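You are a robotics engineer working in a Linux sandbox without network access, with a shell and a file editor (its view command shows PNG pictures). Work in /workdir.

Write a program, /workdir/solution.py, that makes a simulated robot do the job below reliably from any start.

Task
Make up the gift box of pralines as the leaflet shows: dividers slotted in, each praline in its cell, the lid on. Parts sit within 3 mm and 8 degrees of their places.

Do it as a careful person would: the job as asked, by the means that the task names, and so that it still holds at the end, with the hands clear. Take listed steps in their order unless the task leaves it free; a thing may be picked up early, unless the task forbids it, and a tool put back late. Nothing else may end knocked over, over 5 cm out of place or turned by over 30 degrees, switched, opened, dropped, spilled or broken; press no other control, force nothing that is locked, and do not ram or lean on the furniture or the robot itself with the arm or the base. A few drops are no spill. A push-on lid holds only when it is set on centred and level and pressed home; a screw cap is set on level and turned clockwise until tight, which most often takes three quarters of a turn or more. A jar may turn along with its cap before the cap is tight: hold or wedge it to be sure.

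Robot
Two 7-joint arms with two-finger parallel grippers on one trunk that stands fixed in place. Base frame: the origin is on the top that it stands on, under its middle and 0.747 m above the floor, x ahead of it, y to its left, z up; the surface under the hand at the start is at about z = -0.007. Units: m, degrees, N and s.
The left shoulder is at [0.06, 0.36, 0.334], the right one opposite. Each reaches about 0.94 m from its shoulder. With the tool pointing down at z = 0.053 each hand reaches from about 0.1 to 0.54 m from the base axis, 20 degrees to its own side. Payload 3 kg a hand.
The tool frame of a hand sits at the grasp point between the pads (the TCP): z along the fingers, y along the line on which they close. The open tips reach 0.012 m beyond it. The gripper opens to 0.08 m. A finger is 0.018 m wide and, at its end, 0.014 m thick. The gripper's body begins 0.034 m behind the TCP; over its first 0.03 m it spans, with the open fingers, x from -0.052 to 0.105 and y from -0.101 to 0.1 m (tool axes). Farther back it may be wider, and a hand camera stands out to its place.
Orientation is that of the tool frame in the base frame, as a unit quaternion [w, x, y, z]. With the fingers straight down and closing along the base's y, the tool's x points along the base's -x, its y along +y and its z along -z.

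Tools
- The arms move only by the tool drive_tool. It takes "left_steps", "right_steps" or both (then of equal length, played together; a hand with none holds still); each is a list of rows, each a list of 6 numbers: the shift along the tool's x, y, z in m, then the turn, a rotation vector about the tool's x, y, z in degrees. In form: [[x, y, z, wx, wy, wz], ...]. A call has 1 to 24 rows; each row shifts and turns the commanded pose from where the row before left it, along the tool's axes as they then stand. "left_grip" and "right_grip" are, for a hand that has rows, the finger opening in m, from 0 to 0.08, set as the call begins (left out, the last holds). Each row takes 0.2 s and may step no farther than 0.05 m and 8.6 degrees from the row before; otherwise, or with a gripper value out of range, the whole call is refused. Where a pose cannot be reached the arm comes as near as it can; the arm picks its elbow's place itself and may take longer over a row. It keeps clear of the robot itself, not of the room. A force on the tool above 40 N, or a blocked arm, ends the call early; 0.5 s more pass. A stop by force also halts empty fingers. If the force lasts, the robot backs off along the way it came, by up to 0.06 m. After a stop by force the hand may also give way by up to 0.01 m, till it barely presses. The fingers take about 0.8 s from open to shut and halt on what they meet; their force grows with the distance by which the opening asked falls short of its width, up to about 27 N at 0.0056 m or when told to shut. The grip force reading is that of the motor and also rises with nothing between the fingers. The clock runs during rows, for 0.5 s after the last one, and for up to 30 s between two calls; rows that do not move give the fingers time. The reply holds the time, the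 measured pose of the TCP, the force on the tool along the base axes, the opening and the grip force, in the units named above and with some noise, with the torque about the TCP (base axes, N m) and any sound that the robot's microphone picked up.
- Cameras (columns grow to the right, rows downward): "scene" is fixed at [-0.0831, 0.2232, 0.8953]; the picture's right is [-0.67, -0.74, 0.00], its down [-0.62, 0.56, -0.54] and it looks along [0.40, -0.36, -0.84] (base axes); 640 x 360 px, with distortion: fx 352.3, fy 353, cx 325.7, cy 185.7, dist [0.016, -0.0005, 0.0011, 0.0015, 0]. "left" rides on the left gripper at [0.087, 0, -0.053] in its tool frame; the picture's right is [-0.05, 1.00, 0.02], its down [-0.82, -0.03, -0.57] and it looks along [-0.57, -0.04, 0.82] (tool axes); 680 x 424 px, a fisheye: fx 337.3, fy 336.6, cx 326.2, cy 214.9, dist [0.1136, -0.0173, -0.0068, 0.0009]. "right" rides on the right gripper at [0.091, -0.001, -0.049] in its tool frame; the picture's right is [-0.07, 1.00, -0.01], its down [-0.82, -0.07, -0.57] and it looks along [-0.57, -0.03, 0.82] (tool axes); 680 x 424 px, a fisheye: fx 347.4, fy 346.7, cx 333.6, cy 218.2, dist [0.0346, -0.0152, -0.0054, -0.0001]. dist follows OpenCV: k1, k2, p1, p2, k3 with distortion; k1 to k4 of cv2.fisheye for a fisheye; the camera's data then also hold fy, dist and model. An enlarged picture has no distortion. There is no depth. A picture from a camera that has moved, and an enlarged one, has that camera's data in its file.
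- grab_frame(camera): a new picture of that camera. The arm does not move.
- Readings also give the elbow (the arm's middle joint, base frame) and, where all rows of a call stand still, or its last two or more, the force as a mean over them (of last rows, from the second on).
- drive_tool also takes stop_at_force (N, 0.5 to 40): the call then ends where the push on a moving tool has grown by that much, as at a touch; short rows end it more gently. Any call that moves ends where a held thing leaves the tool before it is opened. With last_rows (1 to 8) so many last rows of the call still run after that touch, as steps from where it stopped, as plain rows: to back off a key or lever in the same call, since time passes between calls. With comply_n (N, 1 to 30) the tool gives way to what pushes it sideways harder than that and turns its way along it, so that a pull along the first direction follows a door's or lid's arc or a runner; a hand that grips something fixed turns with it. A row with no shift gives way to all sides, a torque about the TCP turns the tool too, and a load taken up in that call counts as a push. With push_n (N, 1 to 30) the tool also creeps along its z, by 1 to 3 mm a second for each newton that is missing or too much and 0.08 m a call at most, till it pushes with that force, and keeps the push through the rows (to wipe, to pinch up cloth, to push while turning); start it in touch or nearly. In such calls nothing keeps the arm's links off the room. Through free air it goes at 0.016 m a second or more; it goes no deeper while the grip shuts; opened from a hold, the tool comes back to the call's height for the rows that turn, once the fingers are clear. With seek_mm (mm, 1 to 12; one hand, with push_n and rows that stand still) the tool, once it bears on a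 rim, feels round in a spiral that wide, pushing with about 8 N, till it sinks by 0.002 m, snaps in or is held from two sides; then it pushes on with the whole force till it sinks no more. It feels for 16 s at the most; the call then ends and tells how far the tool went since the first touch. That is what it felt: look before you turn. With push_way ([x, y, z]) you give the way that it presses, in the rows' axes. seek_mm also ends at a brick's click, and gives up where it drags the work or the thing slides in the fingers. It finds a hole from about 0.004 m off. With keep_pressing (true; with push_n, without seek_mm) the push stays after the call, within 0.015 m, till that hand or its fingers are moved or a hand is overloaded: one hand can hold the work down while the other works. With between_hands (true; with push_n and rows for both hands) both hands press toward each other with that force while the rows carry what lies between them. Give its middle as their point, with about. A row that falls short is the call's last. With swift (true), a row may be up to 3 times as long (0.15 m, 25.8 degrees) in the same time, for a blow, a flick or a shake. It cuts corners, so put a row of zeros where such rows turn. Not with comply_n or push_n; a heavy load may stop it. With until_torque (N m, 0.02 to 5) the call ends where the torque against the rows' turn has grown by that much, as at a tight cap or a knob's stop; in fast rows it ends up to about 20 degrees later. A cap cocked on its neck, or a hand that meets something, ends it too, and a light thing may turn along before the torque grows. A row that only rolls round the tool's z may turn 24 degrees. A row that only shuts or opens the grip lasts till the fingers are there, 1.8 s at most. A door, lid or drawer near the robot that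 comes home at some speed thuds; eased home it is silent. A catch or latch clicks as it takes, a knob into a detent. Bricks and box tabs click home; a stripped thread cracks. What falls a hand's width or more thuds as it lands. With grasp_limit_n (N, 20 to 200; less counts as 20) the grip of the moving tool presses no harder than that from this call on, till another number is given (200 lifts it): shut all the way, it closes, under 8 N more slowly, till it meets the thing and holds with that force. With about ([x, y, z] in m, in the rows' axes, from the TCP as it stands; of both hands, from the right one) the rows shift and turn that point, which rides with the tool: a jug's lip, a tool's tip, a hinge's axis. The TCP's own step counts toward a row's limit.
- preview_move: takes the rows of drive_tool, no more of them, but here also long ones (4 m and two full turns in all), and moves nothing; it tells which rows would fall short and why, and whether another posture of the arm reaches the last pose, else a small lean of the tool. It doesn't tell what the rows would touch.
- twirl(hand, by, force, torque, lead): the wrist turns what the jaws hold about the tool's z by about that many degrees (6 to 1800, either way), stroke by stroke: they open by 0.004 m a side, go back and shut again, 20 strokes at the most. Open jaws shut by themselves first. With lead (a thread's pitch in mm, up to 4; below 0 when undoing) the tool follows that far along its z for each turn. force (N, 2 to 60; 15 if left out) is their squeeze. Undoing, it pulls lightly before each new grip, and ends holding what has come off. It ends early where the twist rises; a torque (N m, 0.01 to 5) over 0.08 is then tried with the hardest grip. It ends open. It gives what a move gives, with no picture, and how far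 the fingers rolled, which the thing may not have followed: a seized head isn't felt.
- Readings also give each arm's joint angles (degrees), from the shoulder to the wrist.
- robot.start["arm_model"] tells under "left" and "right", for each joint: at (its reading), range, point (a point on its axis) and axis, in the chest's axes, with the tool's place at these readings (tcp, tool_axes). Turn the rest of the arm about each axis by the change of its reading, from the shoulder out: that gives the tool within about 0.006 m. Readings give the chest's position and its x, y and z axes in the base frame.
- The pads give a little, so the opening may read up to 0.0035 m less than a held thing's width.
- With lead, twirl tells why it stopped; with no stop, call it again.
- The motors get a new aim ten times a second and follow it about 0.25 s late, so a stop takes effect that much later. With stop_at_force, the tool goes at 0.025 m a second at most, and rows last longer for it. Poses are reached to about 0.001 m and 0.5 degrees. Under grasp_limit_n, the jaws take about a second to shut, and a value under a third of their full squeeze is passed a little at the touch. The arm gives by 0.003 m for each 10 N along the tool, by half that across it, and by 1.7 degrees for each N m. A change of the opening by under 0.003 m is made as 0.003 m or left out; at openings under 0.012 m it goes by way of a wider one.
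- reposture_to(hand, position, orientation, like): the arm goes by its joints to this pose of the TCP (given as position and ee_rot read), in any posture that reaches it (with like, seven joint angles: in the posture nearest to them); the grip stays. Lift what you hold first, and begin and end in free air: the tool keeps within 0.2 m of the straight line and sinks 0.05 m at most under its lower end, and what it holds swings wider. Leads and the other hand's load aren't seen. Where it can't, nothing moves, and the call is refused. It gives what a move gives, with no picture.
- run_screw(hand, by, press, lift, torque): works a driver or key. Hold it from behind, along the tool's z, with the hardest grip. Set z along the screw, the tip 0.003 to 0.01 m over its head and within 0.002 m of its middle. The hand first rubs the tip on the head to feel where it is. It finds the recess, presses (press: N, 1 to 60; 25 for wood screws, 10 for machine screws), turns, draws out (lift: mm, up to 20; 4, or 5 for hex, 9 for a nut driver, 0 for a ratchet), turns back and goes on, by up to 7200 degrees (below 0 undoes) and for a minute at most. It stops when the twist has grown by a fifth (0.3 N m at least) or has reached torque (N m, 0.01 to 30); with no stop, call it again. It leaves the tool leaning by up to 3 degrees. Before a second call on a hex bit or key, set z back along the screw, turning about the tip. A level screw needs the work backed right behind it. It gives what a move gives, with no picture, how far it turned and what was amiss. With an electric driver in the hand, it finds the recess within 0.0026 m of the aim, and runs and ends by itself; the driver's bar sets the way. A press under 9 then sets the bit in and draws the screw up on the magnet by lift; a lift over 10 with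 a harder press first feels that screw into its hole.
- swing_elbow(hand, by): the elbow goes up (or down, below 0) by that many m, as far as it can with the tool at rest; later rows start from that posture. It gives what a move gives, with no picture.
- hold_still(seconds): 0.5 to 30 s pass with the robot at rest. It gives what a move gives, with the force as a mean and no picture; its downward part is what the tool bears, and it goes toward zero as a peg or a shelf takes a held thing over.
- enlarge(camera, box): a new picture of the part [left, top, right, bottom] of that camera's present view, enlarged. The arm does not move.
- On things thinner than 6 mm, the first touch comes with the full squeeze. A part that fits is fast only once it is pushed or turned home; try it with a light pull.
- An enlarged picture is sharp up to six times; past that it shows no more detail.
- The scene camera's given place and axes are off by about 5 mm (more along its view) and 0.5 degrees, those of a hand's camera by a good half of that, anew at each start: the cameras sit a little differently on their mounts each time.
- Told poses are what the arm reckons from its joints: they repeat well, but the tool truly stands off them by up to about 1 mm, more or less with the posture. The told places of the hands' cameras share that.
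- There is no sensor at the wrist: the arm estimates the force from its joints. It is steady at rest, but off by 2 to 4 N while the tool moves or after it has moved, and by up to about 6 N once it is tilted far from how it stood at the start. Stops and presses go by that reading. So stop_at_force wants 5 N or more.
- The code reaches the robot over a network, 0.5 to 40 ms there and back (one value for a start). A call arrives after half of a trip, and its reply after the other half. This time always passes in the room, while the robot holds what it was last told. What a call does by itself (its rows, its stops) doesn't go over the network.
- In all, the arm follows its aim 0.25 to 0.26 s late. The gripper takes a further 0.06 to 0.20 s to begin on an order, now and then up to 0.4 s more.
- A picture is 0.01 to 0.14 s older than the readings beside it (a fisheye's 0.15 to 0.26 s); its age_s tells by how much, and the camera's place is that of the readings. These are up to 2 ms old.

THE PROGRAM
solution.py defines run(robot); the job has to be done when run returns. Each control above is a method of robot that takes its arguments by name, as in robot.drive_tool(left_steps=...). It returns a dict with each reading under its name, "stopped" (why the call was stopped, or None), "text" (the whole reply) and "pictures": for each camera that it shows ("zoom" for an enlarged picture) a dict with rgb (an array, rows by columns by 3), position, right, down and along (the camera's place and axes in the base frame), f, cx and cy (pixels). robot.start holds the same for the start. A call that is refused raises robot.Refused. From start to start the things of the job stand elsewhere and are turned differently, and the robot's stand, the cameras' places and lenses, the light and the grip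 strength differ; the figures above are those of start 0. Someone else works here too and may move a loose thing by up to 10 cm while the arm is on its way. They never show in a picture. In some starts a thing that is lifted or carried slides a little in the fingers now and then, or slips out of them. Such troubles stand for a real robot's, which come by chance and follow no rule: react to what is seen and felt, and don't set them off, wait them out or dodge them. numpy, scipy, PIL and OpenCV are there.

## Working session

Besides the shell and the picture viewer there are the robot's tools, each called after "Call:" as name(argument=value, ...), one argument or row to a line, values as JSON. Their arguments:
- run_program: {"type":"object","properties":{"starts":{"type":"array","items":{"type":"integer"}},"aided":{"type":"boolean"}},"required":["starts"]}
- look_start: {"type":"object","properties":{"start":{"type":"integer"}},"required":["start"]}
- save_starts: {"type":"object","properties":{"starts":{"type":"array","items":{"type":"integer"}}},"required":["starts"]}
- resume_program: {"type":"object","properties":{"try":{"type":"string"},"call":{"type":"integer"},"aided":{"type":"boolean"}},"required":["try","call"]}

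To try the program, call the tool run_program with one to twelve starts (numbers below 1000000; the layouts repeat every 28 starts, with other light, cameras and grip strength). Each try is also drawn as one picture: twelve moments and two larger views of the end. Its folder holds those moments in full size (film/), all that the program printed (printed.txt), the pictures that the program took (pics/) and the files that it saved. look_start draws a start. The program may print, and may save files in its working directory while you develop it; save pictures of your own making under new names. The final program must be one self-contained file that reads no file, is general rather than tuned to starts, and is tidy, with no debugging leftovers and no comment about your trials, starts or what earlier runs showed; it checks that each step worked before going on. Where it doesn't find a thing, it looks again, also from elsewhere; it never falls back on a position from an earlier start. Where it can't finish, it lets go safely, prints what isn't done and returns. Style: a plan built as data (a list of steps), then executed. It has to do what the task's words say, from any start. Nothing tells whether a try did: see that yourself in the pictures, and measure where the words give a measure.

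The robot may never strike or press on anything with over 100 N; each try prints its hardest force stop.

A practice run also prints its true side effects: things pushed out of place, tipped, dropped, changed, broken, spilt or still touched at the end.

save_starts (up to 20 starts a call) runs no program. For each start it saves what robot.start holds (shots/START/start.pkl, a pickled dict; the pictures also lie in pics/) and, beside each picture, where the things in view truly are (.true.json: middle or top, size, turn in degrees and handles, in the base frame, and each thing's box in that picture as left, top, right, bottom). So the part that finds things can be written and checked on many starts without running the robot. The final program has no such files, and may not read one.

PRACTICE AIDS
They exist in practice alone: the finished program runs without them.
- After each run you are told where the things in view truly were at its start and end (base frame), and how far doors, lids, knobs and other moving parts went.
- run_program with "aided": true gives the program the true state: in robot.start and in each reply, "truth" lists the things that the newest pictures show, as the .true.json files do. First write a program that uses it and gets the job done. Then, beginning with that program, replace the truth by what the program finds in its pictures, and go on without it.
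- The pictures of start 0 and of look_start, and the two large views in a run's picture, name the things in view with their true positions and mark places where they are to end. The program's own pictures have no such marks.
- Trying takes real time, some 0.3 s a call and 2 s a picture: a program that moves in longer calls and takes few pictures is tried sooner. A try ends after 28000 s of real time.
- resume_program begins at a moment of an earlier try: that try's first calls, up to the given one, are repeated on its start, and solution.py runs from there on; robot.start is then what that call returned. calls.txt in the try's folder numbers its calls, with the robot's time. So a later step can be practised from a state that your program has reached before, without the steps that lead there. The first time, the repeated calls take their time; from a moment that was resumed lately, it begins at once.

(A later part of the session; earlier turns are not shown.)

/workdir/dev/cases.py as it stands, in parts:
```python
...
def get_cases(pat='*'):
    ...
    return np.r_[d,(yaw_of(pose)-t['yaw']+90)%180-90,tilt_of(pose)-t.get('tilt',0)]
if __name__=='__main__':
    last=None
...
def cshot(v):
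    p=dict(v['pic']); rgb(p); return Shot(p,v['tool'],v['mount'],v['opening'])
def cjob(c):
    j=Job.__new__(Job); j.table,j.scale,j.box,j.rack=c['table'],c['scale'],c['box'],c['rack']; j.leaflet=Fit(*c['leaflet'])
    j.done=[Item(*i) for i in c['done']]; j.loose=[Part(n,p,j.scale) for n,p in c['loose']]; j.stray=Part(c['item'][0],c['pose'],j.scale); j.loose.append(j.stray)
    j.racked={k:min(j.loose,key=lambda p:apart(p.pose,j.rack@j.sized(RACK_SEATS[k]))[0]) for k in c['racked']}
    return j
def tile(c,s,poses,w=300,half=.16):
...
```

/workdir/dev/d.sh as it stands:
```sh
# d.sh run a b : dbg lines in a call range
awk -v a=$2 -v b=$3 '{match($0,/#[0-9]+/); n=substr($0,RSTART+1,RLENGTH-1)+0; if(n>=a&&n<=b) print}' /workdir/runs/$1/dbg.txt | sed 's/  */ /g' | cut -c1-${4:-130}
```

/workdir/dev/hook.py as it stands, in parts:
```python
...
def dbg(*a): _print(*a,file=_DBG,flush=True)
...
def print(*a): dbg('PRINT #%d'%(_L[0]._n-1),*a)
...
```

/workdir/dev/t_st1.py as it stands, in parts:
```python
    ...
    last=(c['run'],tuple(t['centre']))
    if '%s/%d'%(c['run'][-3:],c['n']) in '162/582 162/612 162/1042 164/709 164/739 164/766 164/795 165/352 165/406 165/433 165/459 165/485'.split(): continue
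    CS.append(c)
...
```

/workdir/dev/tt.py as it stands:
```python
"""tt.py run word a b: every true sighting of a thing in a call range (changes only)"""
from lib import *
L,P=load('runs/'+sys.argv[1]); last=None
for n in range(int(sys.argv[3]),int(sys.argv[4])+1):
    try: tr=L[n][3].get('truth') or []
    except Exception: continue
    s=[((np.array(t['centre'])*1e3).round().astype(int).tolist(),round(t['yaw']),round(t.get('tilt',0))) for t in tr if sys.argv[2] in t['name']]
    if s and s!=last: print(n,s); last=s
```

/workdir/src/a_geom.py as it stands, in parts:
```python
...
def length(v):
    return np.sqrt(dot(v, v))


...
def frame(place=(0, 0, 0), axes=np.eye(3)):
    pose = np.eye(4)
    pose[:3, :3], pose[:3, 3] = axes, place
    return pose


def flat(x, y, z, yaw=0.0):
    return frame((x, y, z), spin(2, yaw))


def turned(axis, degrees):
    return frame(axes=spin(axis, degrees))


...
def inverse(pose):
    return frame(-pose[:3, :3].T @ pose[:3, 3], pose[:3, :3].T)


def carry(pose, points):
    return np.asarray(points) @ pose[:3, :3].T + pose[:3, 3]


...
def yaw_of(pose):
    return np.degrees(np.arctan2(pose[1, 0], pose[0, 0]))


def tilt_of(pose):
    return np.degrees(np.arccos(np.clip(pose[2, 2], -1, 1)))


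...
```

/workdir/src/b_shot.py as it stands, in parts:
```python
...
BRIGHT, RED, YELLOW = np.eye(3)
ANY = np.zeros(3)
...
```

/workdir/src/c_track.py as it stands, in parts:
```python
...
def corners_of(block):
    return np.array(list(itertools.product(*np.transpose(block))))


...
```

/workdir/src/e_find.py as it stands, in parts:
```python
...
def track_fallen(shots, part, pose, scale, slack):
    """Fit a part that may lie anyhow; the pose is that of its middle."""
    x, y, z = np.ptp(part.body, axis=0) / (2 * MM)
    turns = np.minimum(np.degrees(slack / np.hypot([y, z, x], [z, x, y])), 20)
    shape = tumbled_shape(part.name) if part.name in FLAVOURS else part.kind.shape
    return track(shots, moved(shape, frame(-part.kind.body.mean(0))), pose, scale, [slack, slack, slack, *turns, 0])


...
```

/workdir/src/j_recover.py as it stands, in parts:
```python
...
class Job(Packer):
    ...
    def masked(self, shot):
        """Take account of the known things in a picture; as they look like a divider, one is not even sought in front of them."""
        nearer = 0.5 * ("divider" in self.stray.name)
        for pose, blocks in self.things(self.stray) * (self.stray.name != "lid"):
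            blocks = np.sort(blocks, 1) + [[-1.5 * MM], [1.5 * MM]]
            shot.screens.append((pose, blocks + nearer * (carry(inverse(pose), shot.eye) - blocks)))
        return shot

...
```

Call:
run_program(
  starts=[160,164,165,166,149,162,168,171],
  aided=true,
)

```text
start 160: the program ran to its end; ended at 1084 s after 891 calls; force stops 0; side effects: none; picture: runs/045_start160/film.png
truly, at the start (base frame, m): long praline box middle [0.22, -0.052, 0.002], turned 12.0 degrees; long gold divider middle [0.286, 0.236, 0.007], turned -92.0 degrees; short gold divider middle [0.22, 0.313, 0.007], turned -92.0 degrees; short gold divider middle [0.218, 0.276, 0.007], turned -92.0 degrees; short gold divider middle [0.216, 0.239, 0.007], turned -92.0 degrees; short gold divider middle [0.215, 0.202, 0.007], turned -92.0 degrees; short gold divider middle [0.213, 0.165, 0.007], turned -92.0 degrees; dark praline middle [0.414, -0.491, 0.01], turned -132.0 degrees; white praline middle [0.411, -0.386, 0.01], turned -5.0 degrees; cherry praline middle [0.429, -0.338, 0.01], turned -133.0 degrees; pistachio praline middle [0.362, -0.513, 0.01], turned 26.0 degrees; milk praline middle [0.488, -0.417, 0.01], turned 137.0 degrees; orange praline middle [0.476, -0.322, 0.01], turned -89.0 degrees; dark praline middle [0.37, -0.456, 0.01], turned 105.0 degrees; white praline middle [0.348, -0.397, 0.01], turned -42.0 degrees; cherry praline middle [0.441, -0.417, 0.01], turned -44.0 degrees
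truly, at the end (base frame, m): long praline box middle [0.285, -0.096, 0.002], turned -12.0 degrees; long gold divider middle [0.247, 0.026, -0.005], turned 159.0 degrees; short gold divider middle [0.221, 0.311, 0.007], turned -91.0 degrees; short gold divider middle [0.22, 0.274, 0.007], turned -91.0 degrees; short gold divider middle [0.219, 0.237, 0.007], turned -91.0 degrees; short gold divider middle [0.217, 0.2, 0.007], turned -91.0 degrees; short gold divider middle [0.217, 0.163, 0.007], turned -91.0 degrees; dark praline middle [0.414, -0.491, 0.01], turned -132.0 degrees; white praline middle [0.411, -0.386, 0.01], turned -5.0 degrees; cherry praline middle [0.429, -0.338, 0.01], turned -133.0 degrees; pistachio praline middle [0.362, -0.513, 0.01], turned 26.0 degrees; milk praline middle [0.488, -0.417, 0.01], turned 137.0 degrees; orange praline middle [0.476, -0.322, 0.01], turned -89.0 degrees; dark praline middle [0.37, -0.456, 0.01], turned 105.0 degrees; white praline middle [0.348, -0.397, 0.01], turned -42.0 degrees; cherry praline middle [0.441, -0.417, 0.01], turned -44.0 degrees

start 164: the program ran to its end; ended at 1110 s after 878 calls; force stops 2, the hardest at 40 N; side effects: none; picture: runs/045_start164/film.png
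truly, at the start (base frame, m): long praline box middle [0.333, -0.199, 0.004], turned 4.0 degrees; long gold divider middle [0.238, 0.11, 0.01], turned -98.0 degrees; short gold divider middle [0.175, 0.199, 0.01], turned -98.0 degrees; short gold divider middle [0.17, 0.16, 0.01], turned -98.0 degrees; short gold divider middle [0.165, 0.12, 0.01], turned -98.0 degrees; short gold divider middle [0.159, 0.081, 0.01], turned -98.0 degrees; short gold divider middle [0.154, 0.042, 0.01], turned -98.0 degrees; dark praline middle [0.334, -0.536, 0.013], turned -32.0 degrees; white praline middle [0.305, -0.567, 0.013], turned 179.0 degrees; cherry praline middle [0.305, -0.417, 0.013], turned -44.0 degrees; pistachio praline middle [0.284, -0.459, 0.013], turned -8.0 degrees; milk praline middle [0.351, -0.624, 0.013], turned 18.0 degrees; orange praline middle [0.296, -0.504, 0.013], turned -89.0 degrees; dark praline middle [0.399, -0.512, 0.013], turned -147.0 degrees; white praline middle [0.244, -0.585, 0.013], turned 9.0 degrees; cherry praline middle [0.343, -0.486, 0.013], turned 129.0 degrees
truly, at the end (base frame, m): long praline box middle [0.333, -0.201, 0.004], turned 4.0 degrees; long gold divider middle [0.334, -0.201, 0.006], turned -176.0 degrees; short gold divider middle [0.375, -0.199, 0.006], turned 4.0 degrees; short gold divider middle [0.334, -0.202, 0.006], turned -176.0 degrees; short gold divider middle [0.292, -0.204, 0.006], turned 4.0 degrees; short gold divider middle [0.416, -0.195, 0.006], turned -176.0 degrees; short gold divider middle [0.251, -0.206, 0.006], turned -176.0 degrees; dark praline middle [0.334, -0.536, 0.013], turned -32.0 degrees; white praline middle [0.305, -0.567, 0.013], turned 179.0 degrees; cherry praline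 middle [0.305, -0.417, 0.013], turned -44.0 degrees; pistachio praline middle [0.284, -0.459, 0.013], turned -8.0 degrees; milk praline middle [0.351, -0.624, 0.013], turned 18.0 degrees; orange praline middle [0.296, -0.504, 0.013], turned -89.0 degrees; dark praline middle [0.399, -0.512, 0.013], turned -147.0 degrees; white praline middle [0.244, -0.585, 0.013], turned 9.0 degrees; cherry praline middle [0.343, -0.486, 0.013], turned 129.0 degrees

start 165: the program ran to its end; ended at 925 s after 759 calls; force stops 0; side effects: none; picture: runs/045_start165/film.png
truly, at the start (base frame, m): long praline box middle [0.279, -0.035, 0.002], turned 53.0 degrees; long gold divider middle [0.327, 0.267, 0.008], turned -93.0 degrees; short gold divider middle [0.258, 0.347, 0.008], turned -93.0 degrees; short gold divider middle [0.256, 0.309, 0.008], turned -93.0 degrees; short gold divider middle [0.255, 0.27, 0.008], turned -93.0 degrees; short gold divider middle [0.253, 0.232, 0.008], turned -93.0 degrees; short gold divider middle [0.251, 0.193, 0.008], turned -93.0 degrees; dark praline middle [0.376, -0.446, 0.01], turned 64.0 degrees; white praline middle [0.391, -0.277, 0.01], turned -179.0 degrees; cherry praline middle [0.318, -0.396, 0.01], turned 23.0 degrees; pistachio praline middle [0.421, -0.451, 0.01], turned -101.0 degrees; milk praline middle [0.29, -0.352, 0.01], turned -127.0 degrees; orange praline middle [0.43, -0.39, 0.01], turned 165.0 degrees; dark praline middle [0.368, -0.337, 0.01], turned -13.0 degrees; white praline middle [0.295, -0.464, 0.01], turned 166.0 degrees; cherry praline middle [0.383, -0.393, 0.01], turned -156.0 degrees
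truly, at the end (base frame, m): long praline box middle [0.278, -0.038, 0.002], turned 53.0 degrees; long gold divider middle [0.278, -0.038, 0.004], turned 53.0 degrees; short gold divider middle [0.264, 0.377, 0.008], turned -94.0 degrees; short gold divider middle [0.258, 0.317, 0.002], turned -4.0 degrees; short gold divider middle [0.261, 0.301, 0.008], turned -94.0 degrees; short gold divider middle [0.327, 0.026, 0.004], turned -127.0 degrees; short gold divider middle [0.229, -0.102, 0.004], turned -127.0 degrees; dark praline middle [0.376, -0.446, 0.01], turned 64.0 degrees; white praline middle [0.391, -0.277, 0.01], turned -179.0 degrees; cherry praline middle [0.318, -0.396, 0.01], turned 23.0 degrees; pistachio praline middle [0.421, -0.451, 0.01], turned -101.0 degrees; milk praline middle [0.29, -0.352, 0.01], turned -127.0 degrees; orange praline middle [0.43, -0.39, 0.01], turned 165.0 degrees; dark praline middle [0.368, -0.337, 0.01], turned -13.0 degrees; white praline middle [0.295, -0.464, 0.01], turned 166.0 degrees; cherry praline middle [0.383, -0.393, 0.01], turned -156.0 degrees

start 166: the program ran to its end; ended at 1121 s after 895 calls; force stops 0; side effects: none; picture: runs/045_start166/film.png
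truly, at the start (base frame, m): long praline box middle [0.293, -0.046, 0.002], turned -88.0 degrees; long gold divider middle [0.349, 0.239, 0.008], turned -80.0 degrees; short gold divider middle [0.265, 0.302, 0.008], turned -80.0 degrees; short gold divider middle [0.272, 0.265, 0.008], turned -80.0 degrees; short gold divider middle [0.279, 0.227, 0.008], turned -80.0 degrees; short gold divider middle [0.285, 0.189, 0.008], turned -80.0 degrees; short gold divider middle [0.292, 0.152, 0.008], turned -80.0 degrees; dark praline middle [0.284, -0.314, 0.01], turned -156.0 degrees; white praline middle [0.385, -0.433, 0.01], turned -124.0 degrees; cherry praline middle [0.316, -0.433, 0.01], turned 168.0 degrees; pistachio praline middle [0.291, -0.369, 0.01], turned 143.0 degrees; milk praline middle [0.378, -0.498, 0.01], turned 68.0 degrees; orange praline middle [0.266, -0.419, 0.01], turned -31.0 degrees; dark praline middle [0.327, -0.488, 0.01], turned 116.0 degrees; white praline middle [0.262, -0.484, 0.01], turned -117.0 degrees; cherry praline middle [0.231, -0.378, 0.01], turned -141.0 degrees
truly, at the end (base frame, m): long praline box middle [0.36, -0.093, 0.002], turned -79.0 degrees; long gold divider middle [0.36, -0.093, 0.004], turned -79.0 degrees; short gold divider middle [0.36, -0.093, 0.004], turned -79.0 degrees; short gold divider middle [0.353, -0.054, 0.004], turned -79.0 degrees; short gold divider middle [0.367, -0.132, 0.004], turned -80.0 degrees; short gold divider middle [0.345, -0.014, 0.004], turned -79.0 degrees; short gold divider middle [0.375, -0.172, 0.004], turned 101.0 degrees; dark praline middle [0.284, -0.314, 0.01], turned -156.0 degrees; white praline middle [0.385, -0.433, 0.01], turned -124.0 degrees; cherry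 praline middle [0.316, -0.433, 0.01], turned 168.0 degrees; pistachio praline middle [0.291, -0.369, 0.01], turned 143.0 degrees; milk praline middle [0.378, -0.498, 0.01], turned 68.0 degrees; orange praline middle [0.266, -0.419, 0.01], turned -31.0 degrees; dark praline middle [0.327, -0.488, 0.01], turned 116.0 degrees; white praline middle [0.262, -0.484, 0.01], turned -117.0 degrees; cherry praline middle [0.231, -0.378, 0.01], turned -141.0 degrees

start 149: the program ran to its end; ended at 691 s after 612 calls; force stops 0; side effects: pb short2 is still touched; picture: runs/045_start149/film.png
truly, at the start (base frame, m): long praline box middle [0.282, 0.018, 0.002], turned -170.0 degrees; long gold divider middle [0.328, 0.24, 0.007], turned -84.0 degrees; short gold divider middle [0.249, 0.31, 0.007], turned -84.0 degrees; short gold divider middle [0.253, 0.272, 0.007], turned -84.0 degrees; short gold divider middle [0.256, 0.233, 0.007], turned -84.0 degrees; short gold divider middle [0.26, 0.195, 0.007], turned -84.0 degrees; short gold divider middle [0.264, 0.157, 0.007], turned -84.0 degrees; dark praline middle [0.234, -0.144, 0.01], turned 165.0 degrees; white praline middle [0.344, -0.272, 0.01], turned 165.0 degrees; cherry praline middle [0.245, -0.328, 0.01], turned -41.0 degrees; pistachio praline middle [0.343, -0.324, 0.01], turned -162.0 degrees; milk praline middle [0.288, -0.32, 0.01], turned 61.0 degrees; orange praline middle [0.242, -0.277, 0.01], turned 104.0 degrees; dark praline middle [0.335, -0.147, 0.01], turned 96.0 degrees; white praline middle [0.283, -0.256, 0.01], turned 32.0 degrees; cherry praline middle [0.321, -0.231, 0.01], turned 16.0 degrees
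truly, at the end (base frame, m): long praline box middle [0.245, -0.023, 0.002], turned -172.0 degrees; long gold divider middle [0.245, -0.023, 0.004], turned 8.0 degrees; short gold divider middle [0.251, 0.3, 0.007], turned -85.0 degrees; short gold divider middle [0.254, 0.262, 0.007], turned -85.0 degrees; short gold divider middle [0.258, 0.245, 0.003], turned -174.0 degrees; short gold divider middle [0.325, -0.011, 0.003], turned 9.0 degrees; short gold divider middle [0.165, -0.035, 0.003], turned -172.0 degrees; dark praline middle [0.234, -0.144, 0.01], turned 165.0 degrees; white praline middle [0.344, -0.272, 0.01], turned 165.0 degrees; cherry praline middle [0.245, -0.328, 0.01], turned -41.0 degrees; milk praline middle [0.288, -0.32, 0.01], turned 61.0 degrees; orange praline middle [0.242, -0.277, 0.01], turned 104.0 degrees; dark praline middle [0.335, -0.147, 0.01], turned 96.0 degrees; white praline middle [0.283, -0.256, 0.01], turned 32.0 degrees; cherry praline middle [0.321, -0.231, 0.01], turned 16.0 degrees; pistachio praline middle [0.236, -0.233, 0.01], turned -61.0 degrees

start 162: the program ran to its end; ended at 1127 s after 882 calls; force stops 1, the hardest at 41 N; side effects: none; picture: runs/045_start162/film.png
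truly, at the start (base frame, m): long praline box middle [0.249, -0.193, 0.005], turned -124.0 degrees; long gold divider middle [0.244, 0.128, 0.011], turned -97.0 degrees; short gold divider middle [0.183, 0.21, 0.011], turned -97.0 degrees; short gold divider middle [0.179, 0.173, 0.011], turned -97.0 degrees; short gold divider middle [0.175, 0.136, 0.011], turned -97.0 degrees; short gold divider middle [0.171, 0.099, 0.011], turned -97.0 degrees; short gold divider middle [0.166, 0.062, 0.011], turned -97.0 degrees; dark praline middle [0.242, -0.441, 0.013], turned -45.0 degrees; white praline middle [0.266, -0.537, 0.013], turned -126.0 degrees; cherry praline middle [0.332, -0.505, 0.013], turned -161.0 degrees; pistachio praline middle [0.21, -0.574, 0.013], turned 15.0 degrees; milk praline middle [0.342, -0.561, 0.013], turned -138.0 degrees; orange praline middle [0.294, -0.416, 0.013], turned -146.0 degrees; dark praline middle [0.206, -0.485, 0.013], turned 22.0 degrees; white praline middle [0.252, -0.597, 0.013], turned -145.0 degrees; cherry praline middle [0.301, -0.564, 0.013], turned -107.0 degrees
truly, at the end (base frame, m): long praline box middle [0.263, -0.175, 0.005], turned -123.0 degrees; long gold divider middle [0.263, -0.175, 0.007], turned -123.0 degrees; short gold divider middle [0.284, -0.142, 0.007], turned -123.0 degrees; short gold divider middle [0.263, -0.175, 0.007], turned 57.0 degrees; short gold divider middle [0.241, -0.207, 0.007], turned -123.0 degrees; short gold divider middle [0.306, -0.109, 0.007], turned 57.0 degrees; short gold divider middle [0.22, -0.24, 0.007], turned 57.0 degrees; dark praline middle [0.242, -0.441, 0.013], turned -45.0 degrees; white praline middle [0.266, -0.537, 0.013], turned -126.0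 degrees; cherry praline middle [0.332, -0.505, 0.013], turned -161.0 degrees; pistachio praline middle [0.21, -0.574, 0.013], turned 15.0 degrees; milk praline middle [0.342, -0.561, 0.013], turned -138.0 degrees; orange praline middle [0.294, -0.416, 0.013], turned -146.0 degrees; dark praline middle [0.206, -0.485, 0.013], turned 22.0 degrees; white praline middle [0.252, -0.597, 0.013], turned -145.0 degrees; cherry praline middle [0.301, -0.564, 0.013], turned -107.0 degrees

start 168: the program ran to its end; ended at 857 s after 671 calls; force stops 0; side effects: pb long is still touched; picture: runs/045_start168/film.png
truly, at the start (base frame, m): long praline box middle [0.217, -0.178, 0.001], turned -150.0 degrees; long gold divider middle [0.267, 0.132, 0.007], turned -82.0 degrees; short gold divider middle [0.183, 0.201, 0.007], turned -82.0 degrees; short gold divider middle [0.188, 0.161, 0.007], turned -82.0 degrees; short gold divider middle [0.194, 0.122, 0.007], turned -82.0 degrees; short gold divider middle [0.199, 0.083, 0.007], turned -82.0 degrees; short gold divider middle [0.205, 0.044, 0.007], turned -82.0 degrees; dark praline middle [0.41, -0.453, 0.01], turned -1.0 degrees; white praline middle [0.374, -0.546, 0.01], turned 64.0 degrees; cherry praline middle [0.411, -0.496, 0.01], turned 139.0 degrees; pistachio praline middle [0.469, -0.386, 0.01], turned -80.0 degrees; milk praline middle [0.348, -0.377, 0.01], turned -45.0 degrees; orange praline middle [0.396, -0.41, 0.01], turned 72.0 degrees; dark praline middle [0.492, -0.492, 0.01], turned -128.0 degrees; white praline middle [0.457, -0.45, 0.01], turned 145.0 degrees; cherry praline middle [0.359, -0.493, 0.01], turned 165.0 degrees
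truly, at the end (base frame, m): long praline box middle [0.349, -0.179, 0.001], turned -85.0 degrees; long gold divider middle [0.362, -0.264, 0.018], turned -174.0 degrees; short gold divider middle [0.183, 0.201, 0.007], turned -82.0 degrees; short gold divider middle [0.188, 0.161, 0.007], turned -82.0 degrees; short gold divider middle [0.194, 0.122, 0.007], turned -82.0 degrees; short gold divider middle [0.18, 0.116, 0.011], turned -82.0 degrees; short gold divider middle [0.205, 0.044, 0.007], turned -82.0 degrees; dark praline middle [0.41, -0.453, 0.01], turned -1.0 degrees; white praline middle [0.374, -0.546, 0.01], turned 64.0 degrees; cherry praline middle [0.411, -0.496, 0.01], turned 139.0 degrees; pistachio praline middle [0.469, -0.386, 0.01], turned -80.0 degrees; milk praline middle [0.348, -0.377, 0.01], turned -45.0 degrees; orange praline middle [0.396, -0.41, 0.01], turned 72.0 degrees; dark praline middle [0.492, -0.492, 0.01], turned -128.0 degrees; white praline middle [0.457, -0.45, 0.01], turned 145.0 degrees; cherry praline middle [0.359, -0.493, 0.01], turned 165.0 degrees

start 171: the program ran to its end; ended at 1126 s after 872 calls; force stops 0; side effects: none; picture: runs/045_start171/film.png
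truly, at the start (base frame, m): long praline box middle [0.264, -0.167, 0.002], turned 92.0 degrees; short gold divider middle [0.134, 0.237, 0.008], turned -74.0 degrees; short gold divider middle [0.145, 0.199, 0.008], turned -74.0 degrees; short gold divider middle [0.156, 0.161, 0.008], turned -74.0 degrees; short gold divider middle [0.167, 0.123, 0.008], turned -74.0 degrees; dark praline middle [0.438, -0.534, 0.01], turned 77.0 degrees; white praline middle [0.38, -0.411, 0.01], turned 16.0 degrees; cherry praline middle [0.373, -0.509, 0.01], turned 168.0 degrees; pistachio praline middle [0.323, -0.446, 0.01], turned -180.0 degrees; milk praline middle [0.432, -0.376, 0.01], turned 89.0 degrees; orange praline middle [0.388, -0.368, 0.01], turned -101.0 degrees; dark praline middle [0.394, -0.558, 0.01], turned -66.0 degrees; white praline middle [0.459, -0.457, 0.01], turned -95.0 degrees; cherry praline middle [0.338, -0.383, 0.01], turned 134.0 degrees; pistachio praline middle [0.292, -0.387, 0.01], turned -111.0 degrees; milk praline middle [0.482, -0.493, 0.01], turned 109.0 degrees
truly, at the end (base frame, m): long praline box middle [0.264, -0.169, 0.002], turned 90.0 degrees; long gold divider middle [0.264, -0.169, 0.004], turned -90.0 degrees; short gold divider middle [0.264, -0.169, 0.004], turned -90.0 degrees; short gold divider middle [0.264, -0.127, 0.004], turned -90.0 degrees; short gold divider middle [0.264, -0.086, 0.004], turned -89.0 degrees; short gold divider middle [0.264, -0.21, 0.004], turned 90.0 degrees; short gold divider middle [0.265, -0.251, 0.004], turned 90.0 degrees; dark praline middle [0.438, -0.534, 0.01], turned 77.0 degrees; white praline middle [0.38, -0.411, 0.01], turned 16.0 degrees; cherry praline middle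 [0.373, -0.509, 0.01], turned 168.0 degrees; pistachio praline middle [0.323, -0.446, 0.01], turned -180.0 degrees; milk praline middle [0.432, -0.376, 0.01], turned 89.0 degrees; orange praline middle [0.388, -0.368, 0.01], turned -101.0 degrees; dark praline middle [0.394, -0.558, 0.01], turned -66.0 degrees; white praline middle [0.459, -0.457, 0.01], turned -95.0 degrees; cherry praline middle [0.338, -0.383, 0.01], turned 134.0 degrees
```

```bash
cd /workdir; cat > dev/sb.sh <<'E'
# sb.sh RUN starts..: setbacks, short
r=$1; shift
for s in "$@"; do echo "== $s: $(grep -aE 'PRINT|GAVE UP' /workdir/runs/${r}_start$s/dbg.txt | sed -E 's/PRINT //; s/Setback with the (.)[a-z ]*: /\1:/; s/the (short|long) divider//; s/the fingers //; s/ between the fingers//; s/ (in|into) its place//; s/; the commanded.*//; s/!! //' | cut -c1-48 | tr '\n' ' ')"; done
E
sh dev/sb.sh 045 160 164 165 166 149 162 168 171 | head -c 5000
```

```text
== 160: #69 l:forced. #229 l: does not stand up. #271 l: lay askew. #376 l: lay askew. #469 l: lay askew. #531 l: lay askew. #606 l: lay askew. #684 l: lay askew. #794 l:the right hand did not get to its place. #888 l: lay askew. #889 GAVE UP  could not be put 
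== 164: #67 l:forced. #237 s:forced. #368 s:forced. #424 s:missed . #507 s:forced. #571 s:forced. #602 s:missed . #664 s:missed . #781 s:forced. 
== 165: #55 l:forced. #179 s:forced. #246 s:forced. #276 s:missed . #419 s:forced. #448 s:missed . #485 s:missed . #516 s:missed . #553 s:missed . #592 s:missed . #633 s:missed . #674 s:missed . #715 s:missed . #756 s:missed . #757 GAVE UP  could not be put 
== 166: #56 l:forced. #81 l:no hand reaches both a long divider and it #139 l: lay askew. #221 s:forced. #332 s:forced. #406 s:missed . #530 s:forced. #554 s:no hand reaches both a short divider and  #675 s:forced. #706 s:met something over . #781 s:forced. #811 s: is not where it was. #840 s: is not where it was. 
== 149: #55 l:forced. #84 l:missed . #119 l: is not where it was. #193 s:forced. #258 s:forced. #332 s:forced. #364 s:missed . #394 s:missed . #424 s:missed . #454 s:missed . #484 s:missed . #514 s:missed . #544 s:missed . #574 s:missed . #609 s:met something over . #610 GAVE UP  could not be put 
== 162: #68 l:forced. #110 l:missed . #230 s:forced. #261 s:missed . #389 s:forced. #506 s:forced. #574 s:forced. #604 s:missed . #664 s:missed . #776 s:forced. 
== 168: #73 l:forced. #130 l: does not sit. #193 s:forced. #287 s:missed . #350 s:missed . #407 s: did not go down. #471 s: did not go down. #489 s: did not go down. #563 s: did not go down. #584 s: did not go down. #647 s: did not go down. #668 s: did not go down. #669 GAVE UP  could not be put 
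== 171: #58 l:forced. #186 s:forced. #306 s:forced. #336 s:missed . #364 s:missed . #392 s:missed . #449 s:missed . #568 s:forced. #691 s:forced. #806 s:forced. 
```

```bash
cd /workdir; sh dev/d.sh 045_start168 193 410 110 | grep -aE 'measured|PRINT|see_part|hand_over' | head -c 1800; python dev/tt.py 045_start168 'long gold' 193 410 | head -c 400;  echo; sh dev/d.sh 045_start160 69 470 110 | grep -aE 'measured|PRINT|see_part|hand_over' | head -c 2500; python dev/tt.py 045_start160 'long gold' 69 380 | tr '\n' ' ' | tr -d '[(,' | head -c 2000
```

```text
PRINT #193 Setback with the short divider: forced.
 #218 measured p [ 230.6 -116.4 5. ] yaw 29.44 tilt [ 25.71 -46.82] s 1.0418 score 0.76 share 0.21
 #230 measured p [291.1 -83. 1.1] yaw 29.73 tilt [ 19.83 -35.81] s 1.0418 score 0.71 share 0.45
 #258 measured p [335.6 133.9 9.9] yaw 100.26 tilt [35.9 3.82] s 1.0418 score 0.74 share 1.00
PRINT #287 Setback with the short divider: the fingers missed the short divider.
 #315 measured p [333.3 127.5 -2.4] yaw 97.57 tilt [-41.36 -6.03] s 1.0418 score 0.91 share 0.44
 #340 measured p [ 304.2 -126.9 4.7] yaw 96.95 tilt [-20.57 -2.24] s 1.0418 score 0.75 share 1.00
 #346 see_part p [ 308.2 -126.2 1.8] yaw 96.79 tilt [-20.91 -2.26] s 1.0418 score 0.60 share 0.97
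 #348 see_part p [ 308.5 -139.4 7.7] yaw 96.72 tilt [-21.35 -2.38] s 1.0418 score 0.51 share 1.00
PRINT #350 Setback with the short divider: the fingers missed the short divider.
 #377 measured p [ 335.3 -152.9 4.4] yaw 87.65 tilt [-0.08 0.2 ] s 1.0418 score 0.69 share 0.99
 #384 see_part p [ 335.3 -154.2 -1.8] yaw 87.64 tilt [-0.12 0.21] s 1.0418 score 0.76 share 1.00
 #386 see_part p [ 334.9 -158.3 -0.1] yaw 87.53 tilt [-0.04 0.01] s 1.0418 score 0.72 share 1.00
PRINT #407 Setback with the short divider: the short divider did not go down into its place.
193 [([252, -158, 3], 29, 0)]
236 [([252, -157, 3], 30, 0)]
237 [([252, -158, 48], 30, 1)]
238 [([334, -87, 45], 60, 1)]
239 [([393, 32, 46], 93, 1)]
240 [([400, 61, 46], 100, 1)]
241 [([399, 59, 36], 101, 7)]
242 [([396, 60, 37], 100, 17)]
243 [([385, 56, 32], 97, 22)]
267 [([384, 55, 31], 97, 31)]
268 [([375, 54, 25], 93, 30)]
275 [([370, 53, 23], 91, 28)]
276 [([369, 56, 26], 88, 20)]
277 [([36
PRINT #69 Setback with the long divider: forced.
 #93 measured p [290.4 235.1 2.3] yaw 87.56 tilt [52.98 -2.31] s 0.9737 score 0.58 share 1.00
 #126 measured p [ 260.5 -214.8 -3.4] yaw 177.29 tilt [ -2.63 -56.12] s 0.9737 score 0.67 share 1.00
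#136 hand_over cpu 32
 #176 measured p [ 263.6 -220.8 3.4] yaw 40.42 tilt [-18.97 22.26] s 0.9737 score 0.58 share 1.00
 #211 measured p [230.9 -93.1 -0.4] yaw 11.49 tilt [ 10.23 -50.41] s 0.9737 score 0.67 share 0.44
PRINT #229 Setback with the long divider: the long divider does not stand up.
 #258 measured p [ 254.9 -116.6 16.8] yaw -179.11 tilt [-2.92 23.64] s 0.9737 score 0.80 share 0.40
 #265 see_part p [ 260.4 -118.3 8.6] yaw -179.31 tilt [-2.93 23.56] s 0.9737 score 0.69 share 0.48
 #267 see_part p [ 261.8 -118.9 9.5] yaw -179.08 tilt [-3.06 24.05] s 0.9737 score 0.61 share 0.72
PRINT #271 Setback with the long divider: the long divider lay askew between the fingers.
 #315 measured p [ 257.1 -120.9 8.8] yaw -179.17 tilt [-1.57 50.55] s 0.9737 score 0.73 share 0.40
 #329 measured p [ 255.3 -145.6 -13.2] yaw -0.25 tilt [ -0.71 -54.68] s 0.9737 score 0.13 share 0.75
 #351 measured p [ 269.7 -184.9 1.8] yaw 2.66 tilt [ 1.74 -49.86] s 0.9737 score 0.21 share 0.84
 #364 measured p [ 255.8 -120.4 13.8] yaw -179.40 tilt [-4.81 18.39] s 0.9737 score 0.69 share 0.48
 #370 see_part p [ 257.2 -121.5 5.3] yaw -178.86 tilt [-4.87 18.32] s 0.9737 score 0.79 share 0.40
 #372 see_part p [ 261.5 -122.9 7.2] yaw -178.23 tilt [-4.91 18.71] s 0.9737 score 0.66 share 0.49
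PRINT #376 Setback with the long divider: the long divider lay askew between the fingers.
 #415 measured p [ 248.2 -155.6 -6.6] yaw -0.38 tilt [-1.14 38.63] s 0.9737 score 0.21 share 0.84
 #427 measured p [ 256.7 -123.5 10.8] yaw -179.34 tilt [-2.49 34.92] s 0.9737 score 0.89 share 0.25
 #457 measured p [299.1 62. 10.1] yaw -139.95 tilt [ 9.47 -11.07] s 0.9737 score 0.77 share 0.98
 #463 see_part p [301.9 62.9 2.7] yaw -140.57 tilt [ 9.65 -11.25] s 0.9737 score 0.41 share 0.80
 #465 see_part p [301.7 62.1 0.3] yaw -140.33 tilt [ 9.56 -11.27] s 0.9737 score 0.51 share 0.74
PRINT #469 Setback with the long divider: the long divider lay askew between the fingers.
69 286 235 7] -92 1)] 70 286 235 7] -92 0)] 98 286 236 7] -92 0)] 99 289 236 7] -91 0)] 100 290 235 52] -92 0)] 101 322 137 56] -71 2)] 102 298 31 61] -44 5)] 103 300 -53 69] -23 8)] 104 307 -97 69] -17 11)] 105 285 -165 53] -12 17)] 106 256 -210 44] -1 18)] 107 261 -216 24] -2 18)] 108 261 -216 3] -2 18)] 109 261 -216 0] -2 24)] 110 261 -217 0] -2 18)] 111 261 -215 -1] -3 40)] 112 261 -212 -5] -3 90)] 134 260 -213 -5] -4 90)] 135 261 -213 31] -4 90)] 136 280 -58 73] 9 74)] 137 275 56 142] 12 54)] 138 301 118 240] 10 28)] 139 420 101 348] 1 1)] 144 420 101 348] 2 1)] 145 420 100 348] 1 1)] 150 420 100 348] 0 1)] 151 420 99 348] 0 1)] 152 420 100 348] 0 1)] 153 434 -38 250] -43 9)] 154 391 -137 181] -78 9)] 155 301 -210 94] -121 4)] 156 256 -223 50] -140 1)] 157 261 -219 27] -140 1)] 158 261 -220 0] -139 0)] 159 262 -220 0] -139 0)] 184 263 -221 0] -140 0)] 185 263 -221 43] -139 0)] 186 255 -224 49] -140 0)] 187 259 -221 25] -140 0)] 188 259 -221 0] -140 0)] 227 259 -220 0] -140 5)] 228 259 -221 0] -140 1)] 269 259 -221 0] -140 0)] 270 259 -221 0] -140 2)] 374 259 -222 0] -140 0)] 375 259 -222 0] -140 3)] 
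```

```bash
cd /workdir; (for s in 160 164 165 166 149 162 168 171; do echo 045_start$s; done) | xargs -P2 -n1 python dev/replay.py > /tmp/replay.txt 2>&1; cat /tmp/replay.txt | head -c 1000
```

```text
Still running in the background as job /tmp/bash_jobs.1000/4a304450d950 (pid 14224).
```

```bash
cd /workdir; cat /tmp/replay.txt | head -c 600; cat > dev/t_st3.py <<'E'
"""every triple of close views of a stray divider: fits from near the truth, by variant"""
from cases import *
from multiprocessing import Pool
T=[]
for c in get_cases():
    if not c['clean'] or not c['true']: continue
    t=c['true'][0]
    if t['centre'][2]<-.1 or '%s/%d'%(c['run'][-3:],c['n']) in '162/582 162/612 162/1042 164/709 164/739 164/766 164/795 165/352 165/406 165/433 165/459 165/485'.split() and c['run'][:3]=='044': continue
    if c['run']=='045_start168' and c['n']>230: continue
    if c['found'] is None or length((carry(c['found'],(0,0,.0066))-t['centre'])[:2])>.055 or length(carry(inverse(c['found']),t['centre'])[1:]-[0,.0066])>.02: continue
    if T and T[-1]['run']==c['run'] and length(np.subtract(T[-1]['true'][0]['centre'],t['centre']))<.003 and abs(T[-1]['true'][0].get('tilt',0)-t.get('tilt',0))<10: continue
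    T.append(c)
def fits(i,tone):
    c=T[i]; j=cjob(c); part=j.stray; t=c['true'][0]; shots=[j.masked(cshot(v)) for v in c['views'] if v['zoom']][-3:]
    sh=part.kind.shape
    def shape(eye):
        p=sh(eye); y=(p[:,6:]==YELLOW).all(1)
        if tone=='A': p[y,6:]=ANY
        if tone=='M': p[y&(np.arange(len(p))%2==0),6:]=ANY
        return p
    part.kind=part.kind._replace(shape=shape); pose=c['found']@frame(part.body.mean(0)); out=[]
    base=flat(*pose[:3,3],yaw_of(pose))@turned(1,-np.degrees(np.arcsin(pose[2,0])))
    for lie in [pose]+[base@turned(0,r) for r in (0,90,30,-30,60,-60)]:
        f=track_fallen(shots,part,lie,j.scale,3); d=carry(inverse(f.pose),t['centre'])*1e3; tl=tilt_of(f.pose); tt=t.get('tilt',0)
        low=carry(f.pose,corners_of(part.body)-part.body.mean(0))[:,2].min()-j.table
        out.append((f.score,f.share,min(tl,180-tl),min(tt,180-tt),length(d[1:]),low*1e3))
    return np.array(out)
if __name__=='__main__':
    for tone in 'YAM':
        with Pool(2) as p: S=p.starmap(fits,[(i,tone) for i in range(len(T))])
        pickle.dump(S,open('/tmp/st3_%s.pkl'%tone,'wb'))
        for prior in (0,.1,.2):
            bad=[]
            for c,s in zip(T,S):
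                b=s[np.argmax(s[:,0]*s[:,1]**.5*(1-prior*np.abs(np.sin(2*np.radians(s[:,2])))))]
                if abs(b[2]-b[3])>22 or b[4]>4.5: bad.append('%s/%d%s:%d>%d,%.0f'%(c['run'][-3:],c['n'],c['item'][0][0],b[3],b[2],b[4]))
            print(tone,prior,len(T),' '.join(bad))
E
python dev/t_st3.py | head -c 3000
```

```text
045_start164 879 879 15
045_start160 892 892 17
045_start165 760 760 16
045_start166 896 896 18
045_start149 613 613 14
045_start168 672 672 10
045_start162 883 883 16
045_start171 873 873 16
Y 0 136 157/676s:90>62,2 166/60l:2>63,15 149/586s:90>6,17 160/81l:0>65,6 160/163l:0>30,4 164/80l:0>62,5 164/616s:90>14,19 165/461s:13>83,19 165/529s:12>83,18 165/566s:14>88,18 165/608s:14>87,17 165/649s:90>65,3 165/690s:13>84,17 166/419s:90>63,2 166/793s:3>6,7 171/70l:90>62,3 171/404s:90>15,20 171/490s:90>67,3 171/580s:90>64,1
Y 0.1 136 166/60l:2>87,19 149/586s:90>6,17 160/81l:0>65,6 160/163l:0>1,7 164/80l:0>62,5 164/616s:90>14,19 165/461s:13>83,19 165/529s:12>85,18 165/566s:14>88,18 165/608s:14>89,18 165/690s:13>84,17 166/793s:3>6,7 171/404s:90>15,20
Y 0.2 136 164/450s:64>87,3 166/60l:2>87,19 149/586s:90>6,17 160/163l:0>1,7 164/80l:0>62,5 164/616s:90>14,19 165/461s:13>87,19 165/529s:12>89,18 165/566s:14>88,18 165/608s:14>89,18 165/690s:13>88,17 166/793s:3>6,7 171/404s:90>15,20
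A 0 136 164/81l:0>33,5 166/60l:2>75,18 149/586s:90>38,14 162/618s:13>69,7 164/616s:90>59,14 165/461s:13>87,19 165/529s:12>78,18 165/566s:14>77,17 165/608s:14>77,17 165/690s:13>77,17 166/687s:3>2,7 171/404s:90>38,14
A 0.1 136 166/60l:2>88,17 149/586s:90>38,14 162/618s:13>69,7 164/616s:90>59,14 165/461s:13>87,19 165/529s:12>78,18 165/566s:14>77,17 165/608s:14>77,17 165/690s:13>89,17 166/687s:3>2,7 171/404s:90>38,14
A 0.2 136 166/60l:2>88,17 149/586s:90>81,14 162/618s:13>69,7 164/80l:0>89,11 164/616s:90>75,14 165/461s:13>87,19 165/529s:12>78,18 165/566s:14>88,18 165/608s:14>89,18 165/690s:13>89,17 166/687s:3>2,7 171/404s:90>38,14
M 0 136 166/60l:2>50,16 149/586s:90>6,17 160/81l:0>60,6 160/163l:0>2,6 164/80l:0>54,5 164/616s:90>15,19 165/461s:13>87,19 165/529s:12>87,18 165/566s:14>88,18 165/608s:14>88,17 165/690s:13>86,17 166/793s:3>21,7 171/404s:90>17,20
M 0.1 136 166/60l:2>89,18 149/586s:90>6,17 160/163l:0>2,6 162/618s:13>6,5 164/80l:0>54,5 164/616s:90>15,19 165/461s:13>87,19 165/529s:12>89,18 165/566s:14>88,18 165/608s:14>88,17 165/690s:13>86,17 166/793s:3>7,7 171/404s:90>17,20
M 0.2 136 164/450s:64>89,2 166/60l:2>89,18 149/586s:90>6,17 160/163l:0>2,6 162/618s:13>6,5 164/616s:90>15,19 165/461s:13>87,19 165/529s:12>89,18 165/566s:14>88,18 165/608s:14>89,17 165/690s:13>86,17 166/793s:3>7,7 171/404s:90>17,20
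```

```bash
cd /workdir; cat > dev/x.py <<'E'
from cases import *
want='165/431 165/461 149/344 149/586 164/616 171/404 171/318 162/586'.split()
C=[c for c in get_cases('045*') if any(c['run'][-3:]==w[:3] and abs(c['n']-int(w[4:]))<9 for w in want)]
ims=[tile(c,cshot([v for v in c['views'] if v['zoom']][-3]),[(c['found'],(255,0,0))],300,.07) for c in C]
for c in C: print(c['run'][-3:],c['n'],[((carry(inverse(c['rack']),t['centre'])*1e3).round().tolist(),t.get('tilt')) for t in c['true']][:2],(carry(inverse(c['rack'])@c['found'],(0,0,.0066))*1e3).round(),round(tilt_of(c['found'])),c['racked'])
ims+=[ims[0]*0]*(8-len(ims))
cv2.imwrite('/workdir/v/a.png',np.vstack([np.hstack(ims[:4]),np.hstack(ims[4:8])]))
E
python dev/x.py | head -c 2000
```

```text
149 345 [([-24.0, -16.0, 8.0], 90)] [-23. -18.  10.] 77 [1, 2]
149 586 [([-15.0, -16.0, 8.0], 90), ([-32.0, -18.0, 13.0], 13)] [-32. -18.   9.] 7 [1, 2]
162 587 [([-57.0, -20.0, 9.0], 90)] [-56. -20.  10.] 85 [1]
164 616 [([-54.0, -18.0, 9.0], 90), ([-72.0, -19.0, 14.0], 14)] [-72. -20.  15.] 16 [1]
165 431 [([-19.0, -20.0, 8.0], 90)] [-19. -21.  10.] 96 [1, 3]
165 461 [([-9.0, -18.0, 14.0], 13), ([-28.0, -20.0, 8.0], 90)] [-27. -21.  10.] 97 [1, 3]
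171 319 [([15.0, -27.0, 9.0], 90)] [ 15. -28.   8.] 79 [1, 2, 3]
171 404 [([23.0, -27.0, 9.0], 90), ([6.0, -19.0, 15.0], 13)] [  5. -21.  16.] 14 [1, 2, 3]
```

View /workdir/v/a.png

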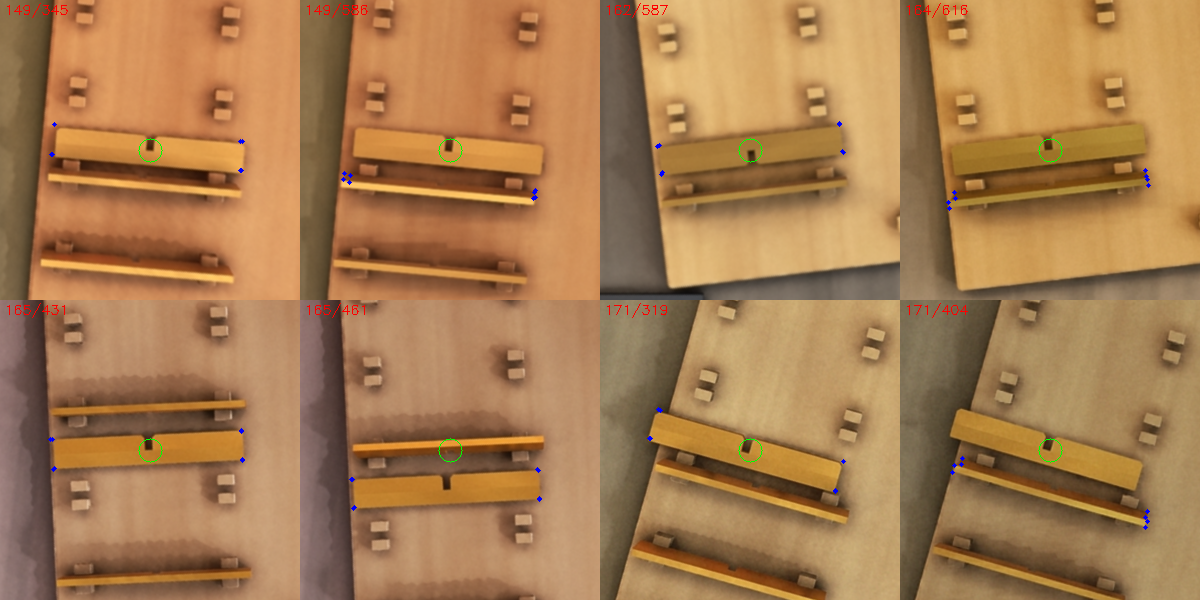

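```bash
cd /workdir; sh dev/d.sh 045_start166 56 175 110 | grep -aE 'measured|PRINT|see_part|hand_over' | head -c 1300; sh dev/d.sh 045_start166 530 590 110 | grep -aE 'measured|PRINT|see_part|hand_over' | head -c 700; sh dev/d.sh 045_start166 781 875 110 | grep -aE 'measured|PRINT|see_part|hand_over' | head -c 1300; sed -n '/^class Room/,/def path/p' src/f_arm.py
```

```text
PRINT #56 Setback with the long divider: forced.
 #81 measured p [335.2 -40.2 2.9] yaw 92.05 tilt [23.61 1.9 ] s 1.0050 score 0.73 share 0.51
PRINT #81 Setback with the long divider: no hand reaches both a long divider and its place.
 #103 measured p [335.2 -43.6 8.7] yaw 92.20 tilt [49.68 1.84] s 1.0050 score 0.81 share 0.49
 #126 measured p [401.3 -83.9 6. ] yaw 100.08 tilt [19.7 3.56] s 1.0050 score 0.80 share 0.98
 #133 see_part p [403.5 -83.3 1.4] yaw 99.80 tilt [-19.94 -3.51] s 1.0050 score 0.65 share 0.85
 #135 see_part p [402.4 -83.9 1.5] yaw 100.21 tilt [-19.72 -3.52] s 1.0050 score 0.67 share 0.82
PRINT #139 Setback with the long divider: the long divider lay askew between the fingers.
 #166 measured p [343.7 259.4 14.4] yaw 99.94 tilt [14.16 2.46] s 1.0050 score 0.63 share 0.95
PRINT #530 Setback with the short divider: forced.
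 #554 measured p [319.3 110.9 -7.7] yaw 10.10 tilt [ 3.98 -22.8 ] s 1.0050 score 0.69 share 1.00
PRINT #554 Setback with the short divider: no hand reaches both a short divider and its place.
 #576 measured p [385.7 -49.8 13.3] yaw -7.13 tilt [ -6.92 -55.92] s 1.0050 score 0.78 share 0.81
#587 hand_over cpu 123
PRINT #781 Setback with the short divider: forced.
 #806 measured p [260. 305.7 6.3] yaw 10.03 tilt [ 1.31 -7.09] s 1.0050 score 0.60 share 1.00
 #811 see_part p [258.7 306.2 -0.4] yaw 10.67 tilt [ 1.31 -7.13] s 1.0050 score 0.37 share 1.00
PRINT #811 Setback with the short divider: the short divider is not where it was.
 #836 measured p [258.6 305.6 6.5] yaw 10.07 tilt [ 1.26 -6.9 ] s 1.0050 score 0.61 share 1.00
 #840 see_part p [260.3 307.4 -0.1] yaw 9.55 tilt [ 1.24 -6.95] s 1.0050 score 0.39 share 1.00
PRINT #840 Setback with the short divider: the short divider is not where it was.
 #864 measured p [260.4 304.7 13.9] yaw 9.89 tilt [-0.72 5.62] s 1.0050 score 0.61 share 1.00
 #873 see_part p [260.1 303.3 6.5] yaw 10.30 tilt [-0.74 5.62] s 1.0050 score 0.51 share 1.00
 #875 see_part p [260.6 303.8 6. ] yaw 10.12 tilt [-0.75 5.63] s 1.0050 score 0.44 share 1.00
class Room:
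    """What one arm has to keep clear of: the robot, the table and the things (pose, blocks) on it."""

    def __init__(self, side, other_posture, table, things, balked=()):
        self.side, self.table, self.balked = side, table, balked
        middles, radii = balls_of("left" if side == "right" else "right", other_posture)
        self.balls = np.vstack([np.column_stack([middles, radii + 0.034]), FIXED_BALLS])
        self.blocks = [(inverse(pose @ frame(body.mean(0))), np.ptp(body, axis=0) / 2) for pose, blocks in things for body in blocks]

    def clearance(self, points):
        """How far points lie from the nearest block."""
        nearest = np.ones(points.shape[:-1])
        for back, half in self.blocks:
            beyond = np.abs(carry(back, points)) - half
            nearest = np.minimum(nearest, length(np.maximum(beyond, 0)) + np.minimum(beyond.max(-1), 0))
        return nearest

    def gaps(self, q, load=NO_BALLS):
        """The free space round each ball of the arm and its load: to the robot [..., 0, :] and to things [..., 1, :]."""
        middles, radii = balls_of(self.side, q, load)
        moving, hand = middles[..., 10:, :], middles[..., 22:, :]
        robot = (length(moving[..., None, :] - self.balls[:, :3]) - self.balls[:, 3]).min(-1)
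        own = (length(hand[..., None, :] - middles[..., None, :10, :]) - radii[:10]).min(-1)
        own[..., 4:] -= 0.03
        robot[..., 12:] = np.minimum(robot[..., 12:], own)
        return np.stack([robot, np.minimum(moving[..., 2] - self.table, self.clearance(moving))], -2) - radii[10:]

    def stances(self, pose, rise):
        """Postures with the tool so far over a pose that can go straight down to it, and their awkwardness."""
        q = postures(self.side, pose[:3, 3], pose[:3, :3], np.arange(-200.0, 112, 4)).reshape(-1, 7)
        q = q[(slack_of(np.nan_to_num(q, nan=999)) > 4).all(1)]
        ends = np.stack([q, risen(self.side, q, rise)])
        slack, gap = slack_of(ends).min(0), self.gaps(ends).min((0, 3))
        agility = np.linalg.svd(jacobian(self.side, ends) * np.repeat([1, 0.3], 3)[:, None], compute_uv=False)[..., -1].min(0)
        cost = (3 * (np.maximum(1 - slack / [30, 25, 30, 12, 30, 20, 25], 0) ** 2).sum(1)
                + 6 * np.maximum(1 - gap.min(1) / 0.03, 0) ** 2 + 700 * np.maximum(0.013 - gap[:, 0], 0)
                + 6 * np.maximum(1 - agility / 0.08, 0) ** 2
                + sum(12 * np.exp(-(length(ends[1] - posture) / 45) ** 2) for posture in self.balked))
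        fine = (slack.min(1) > 3) & (gap > [-0.015, 0.004]).all(1) & (agility > 0.025)
        return ends[1, fine], cost[fine]

    def path(self, start, goal, load, attempt):
```

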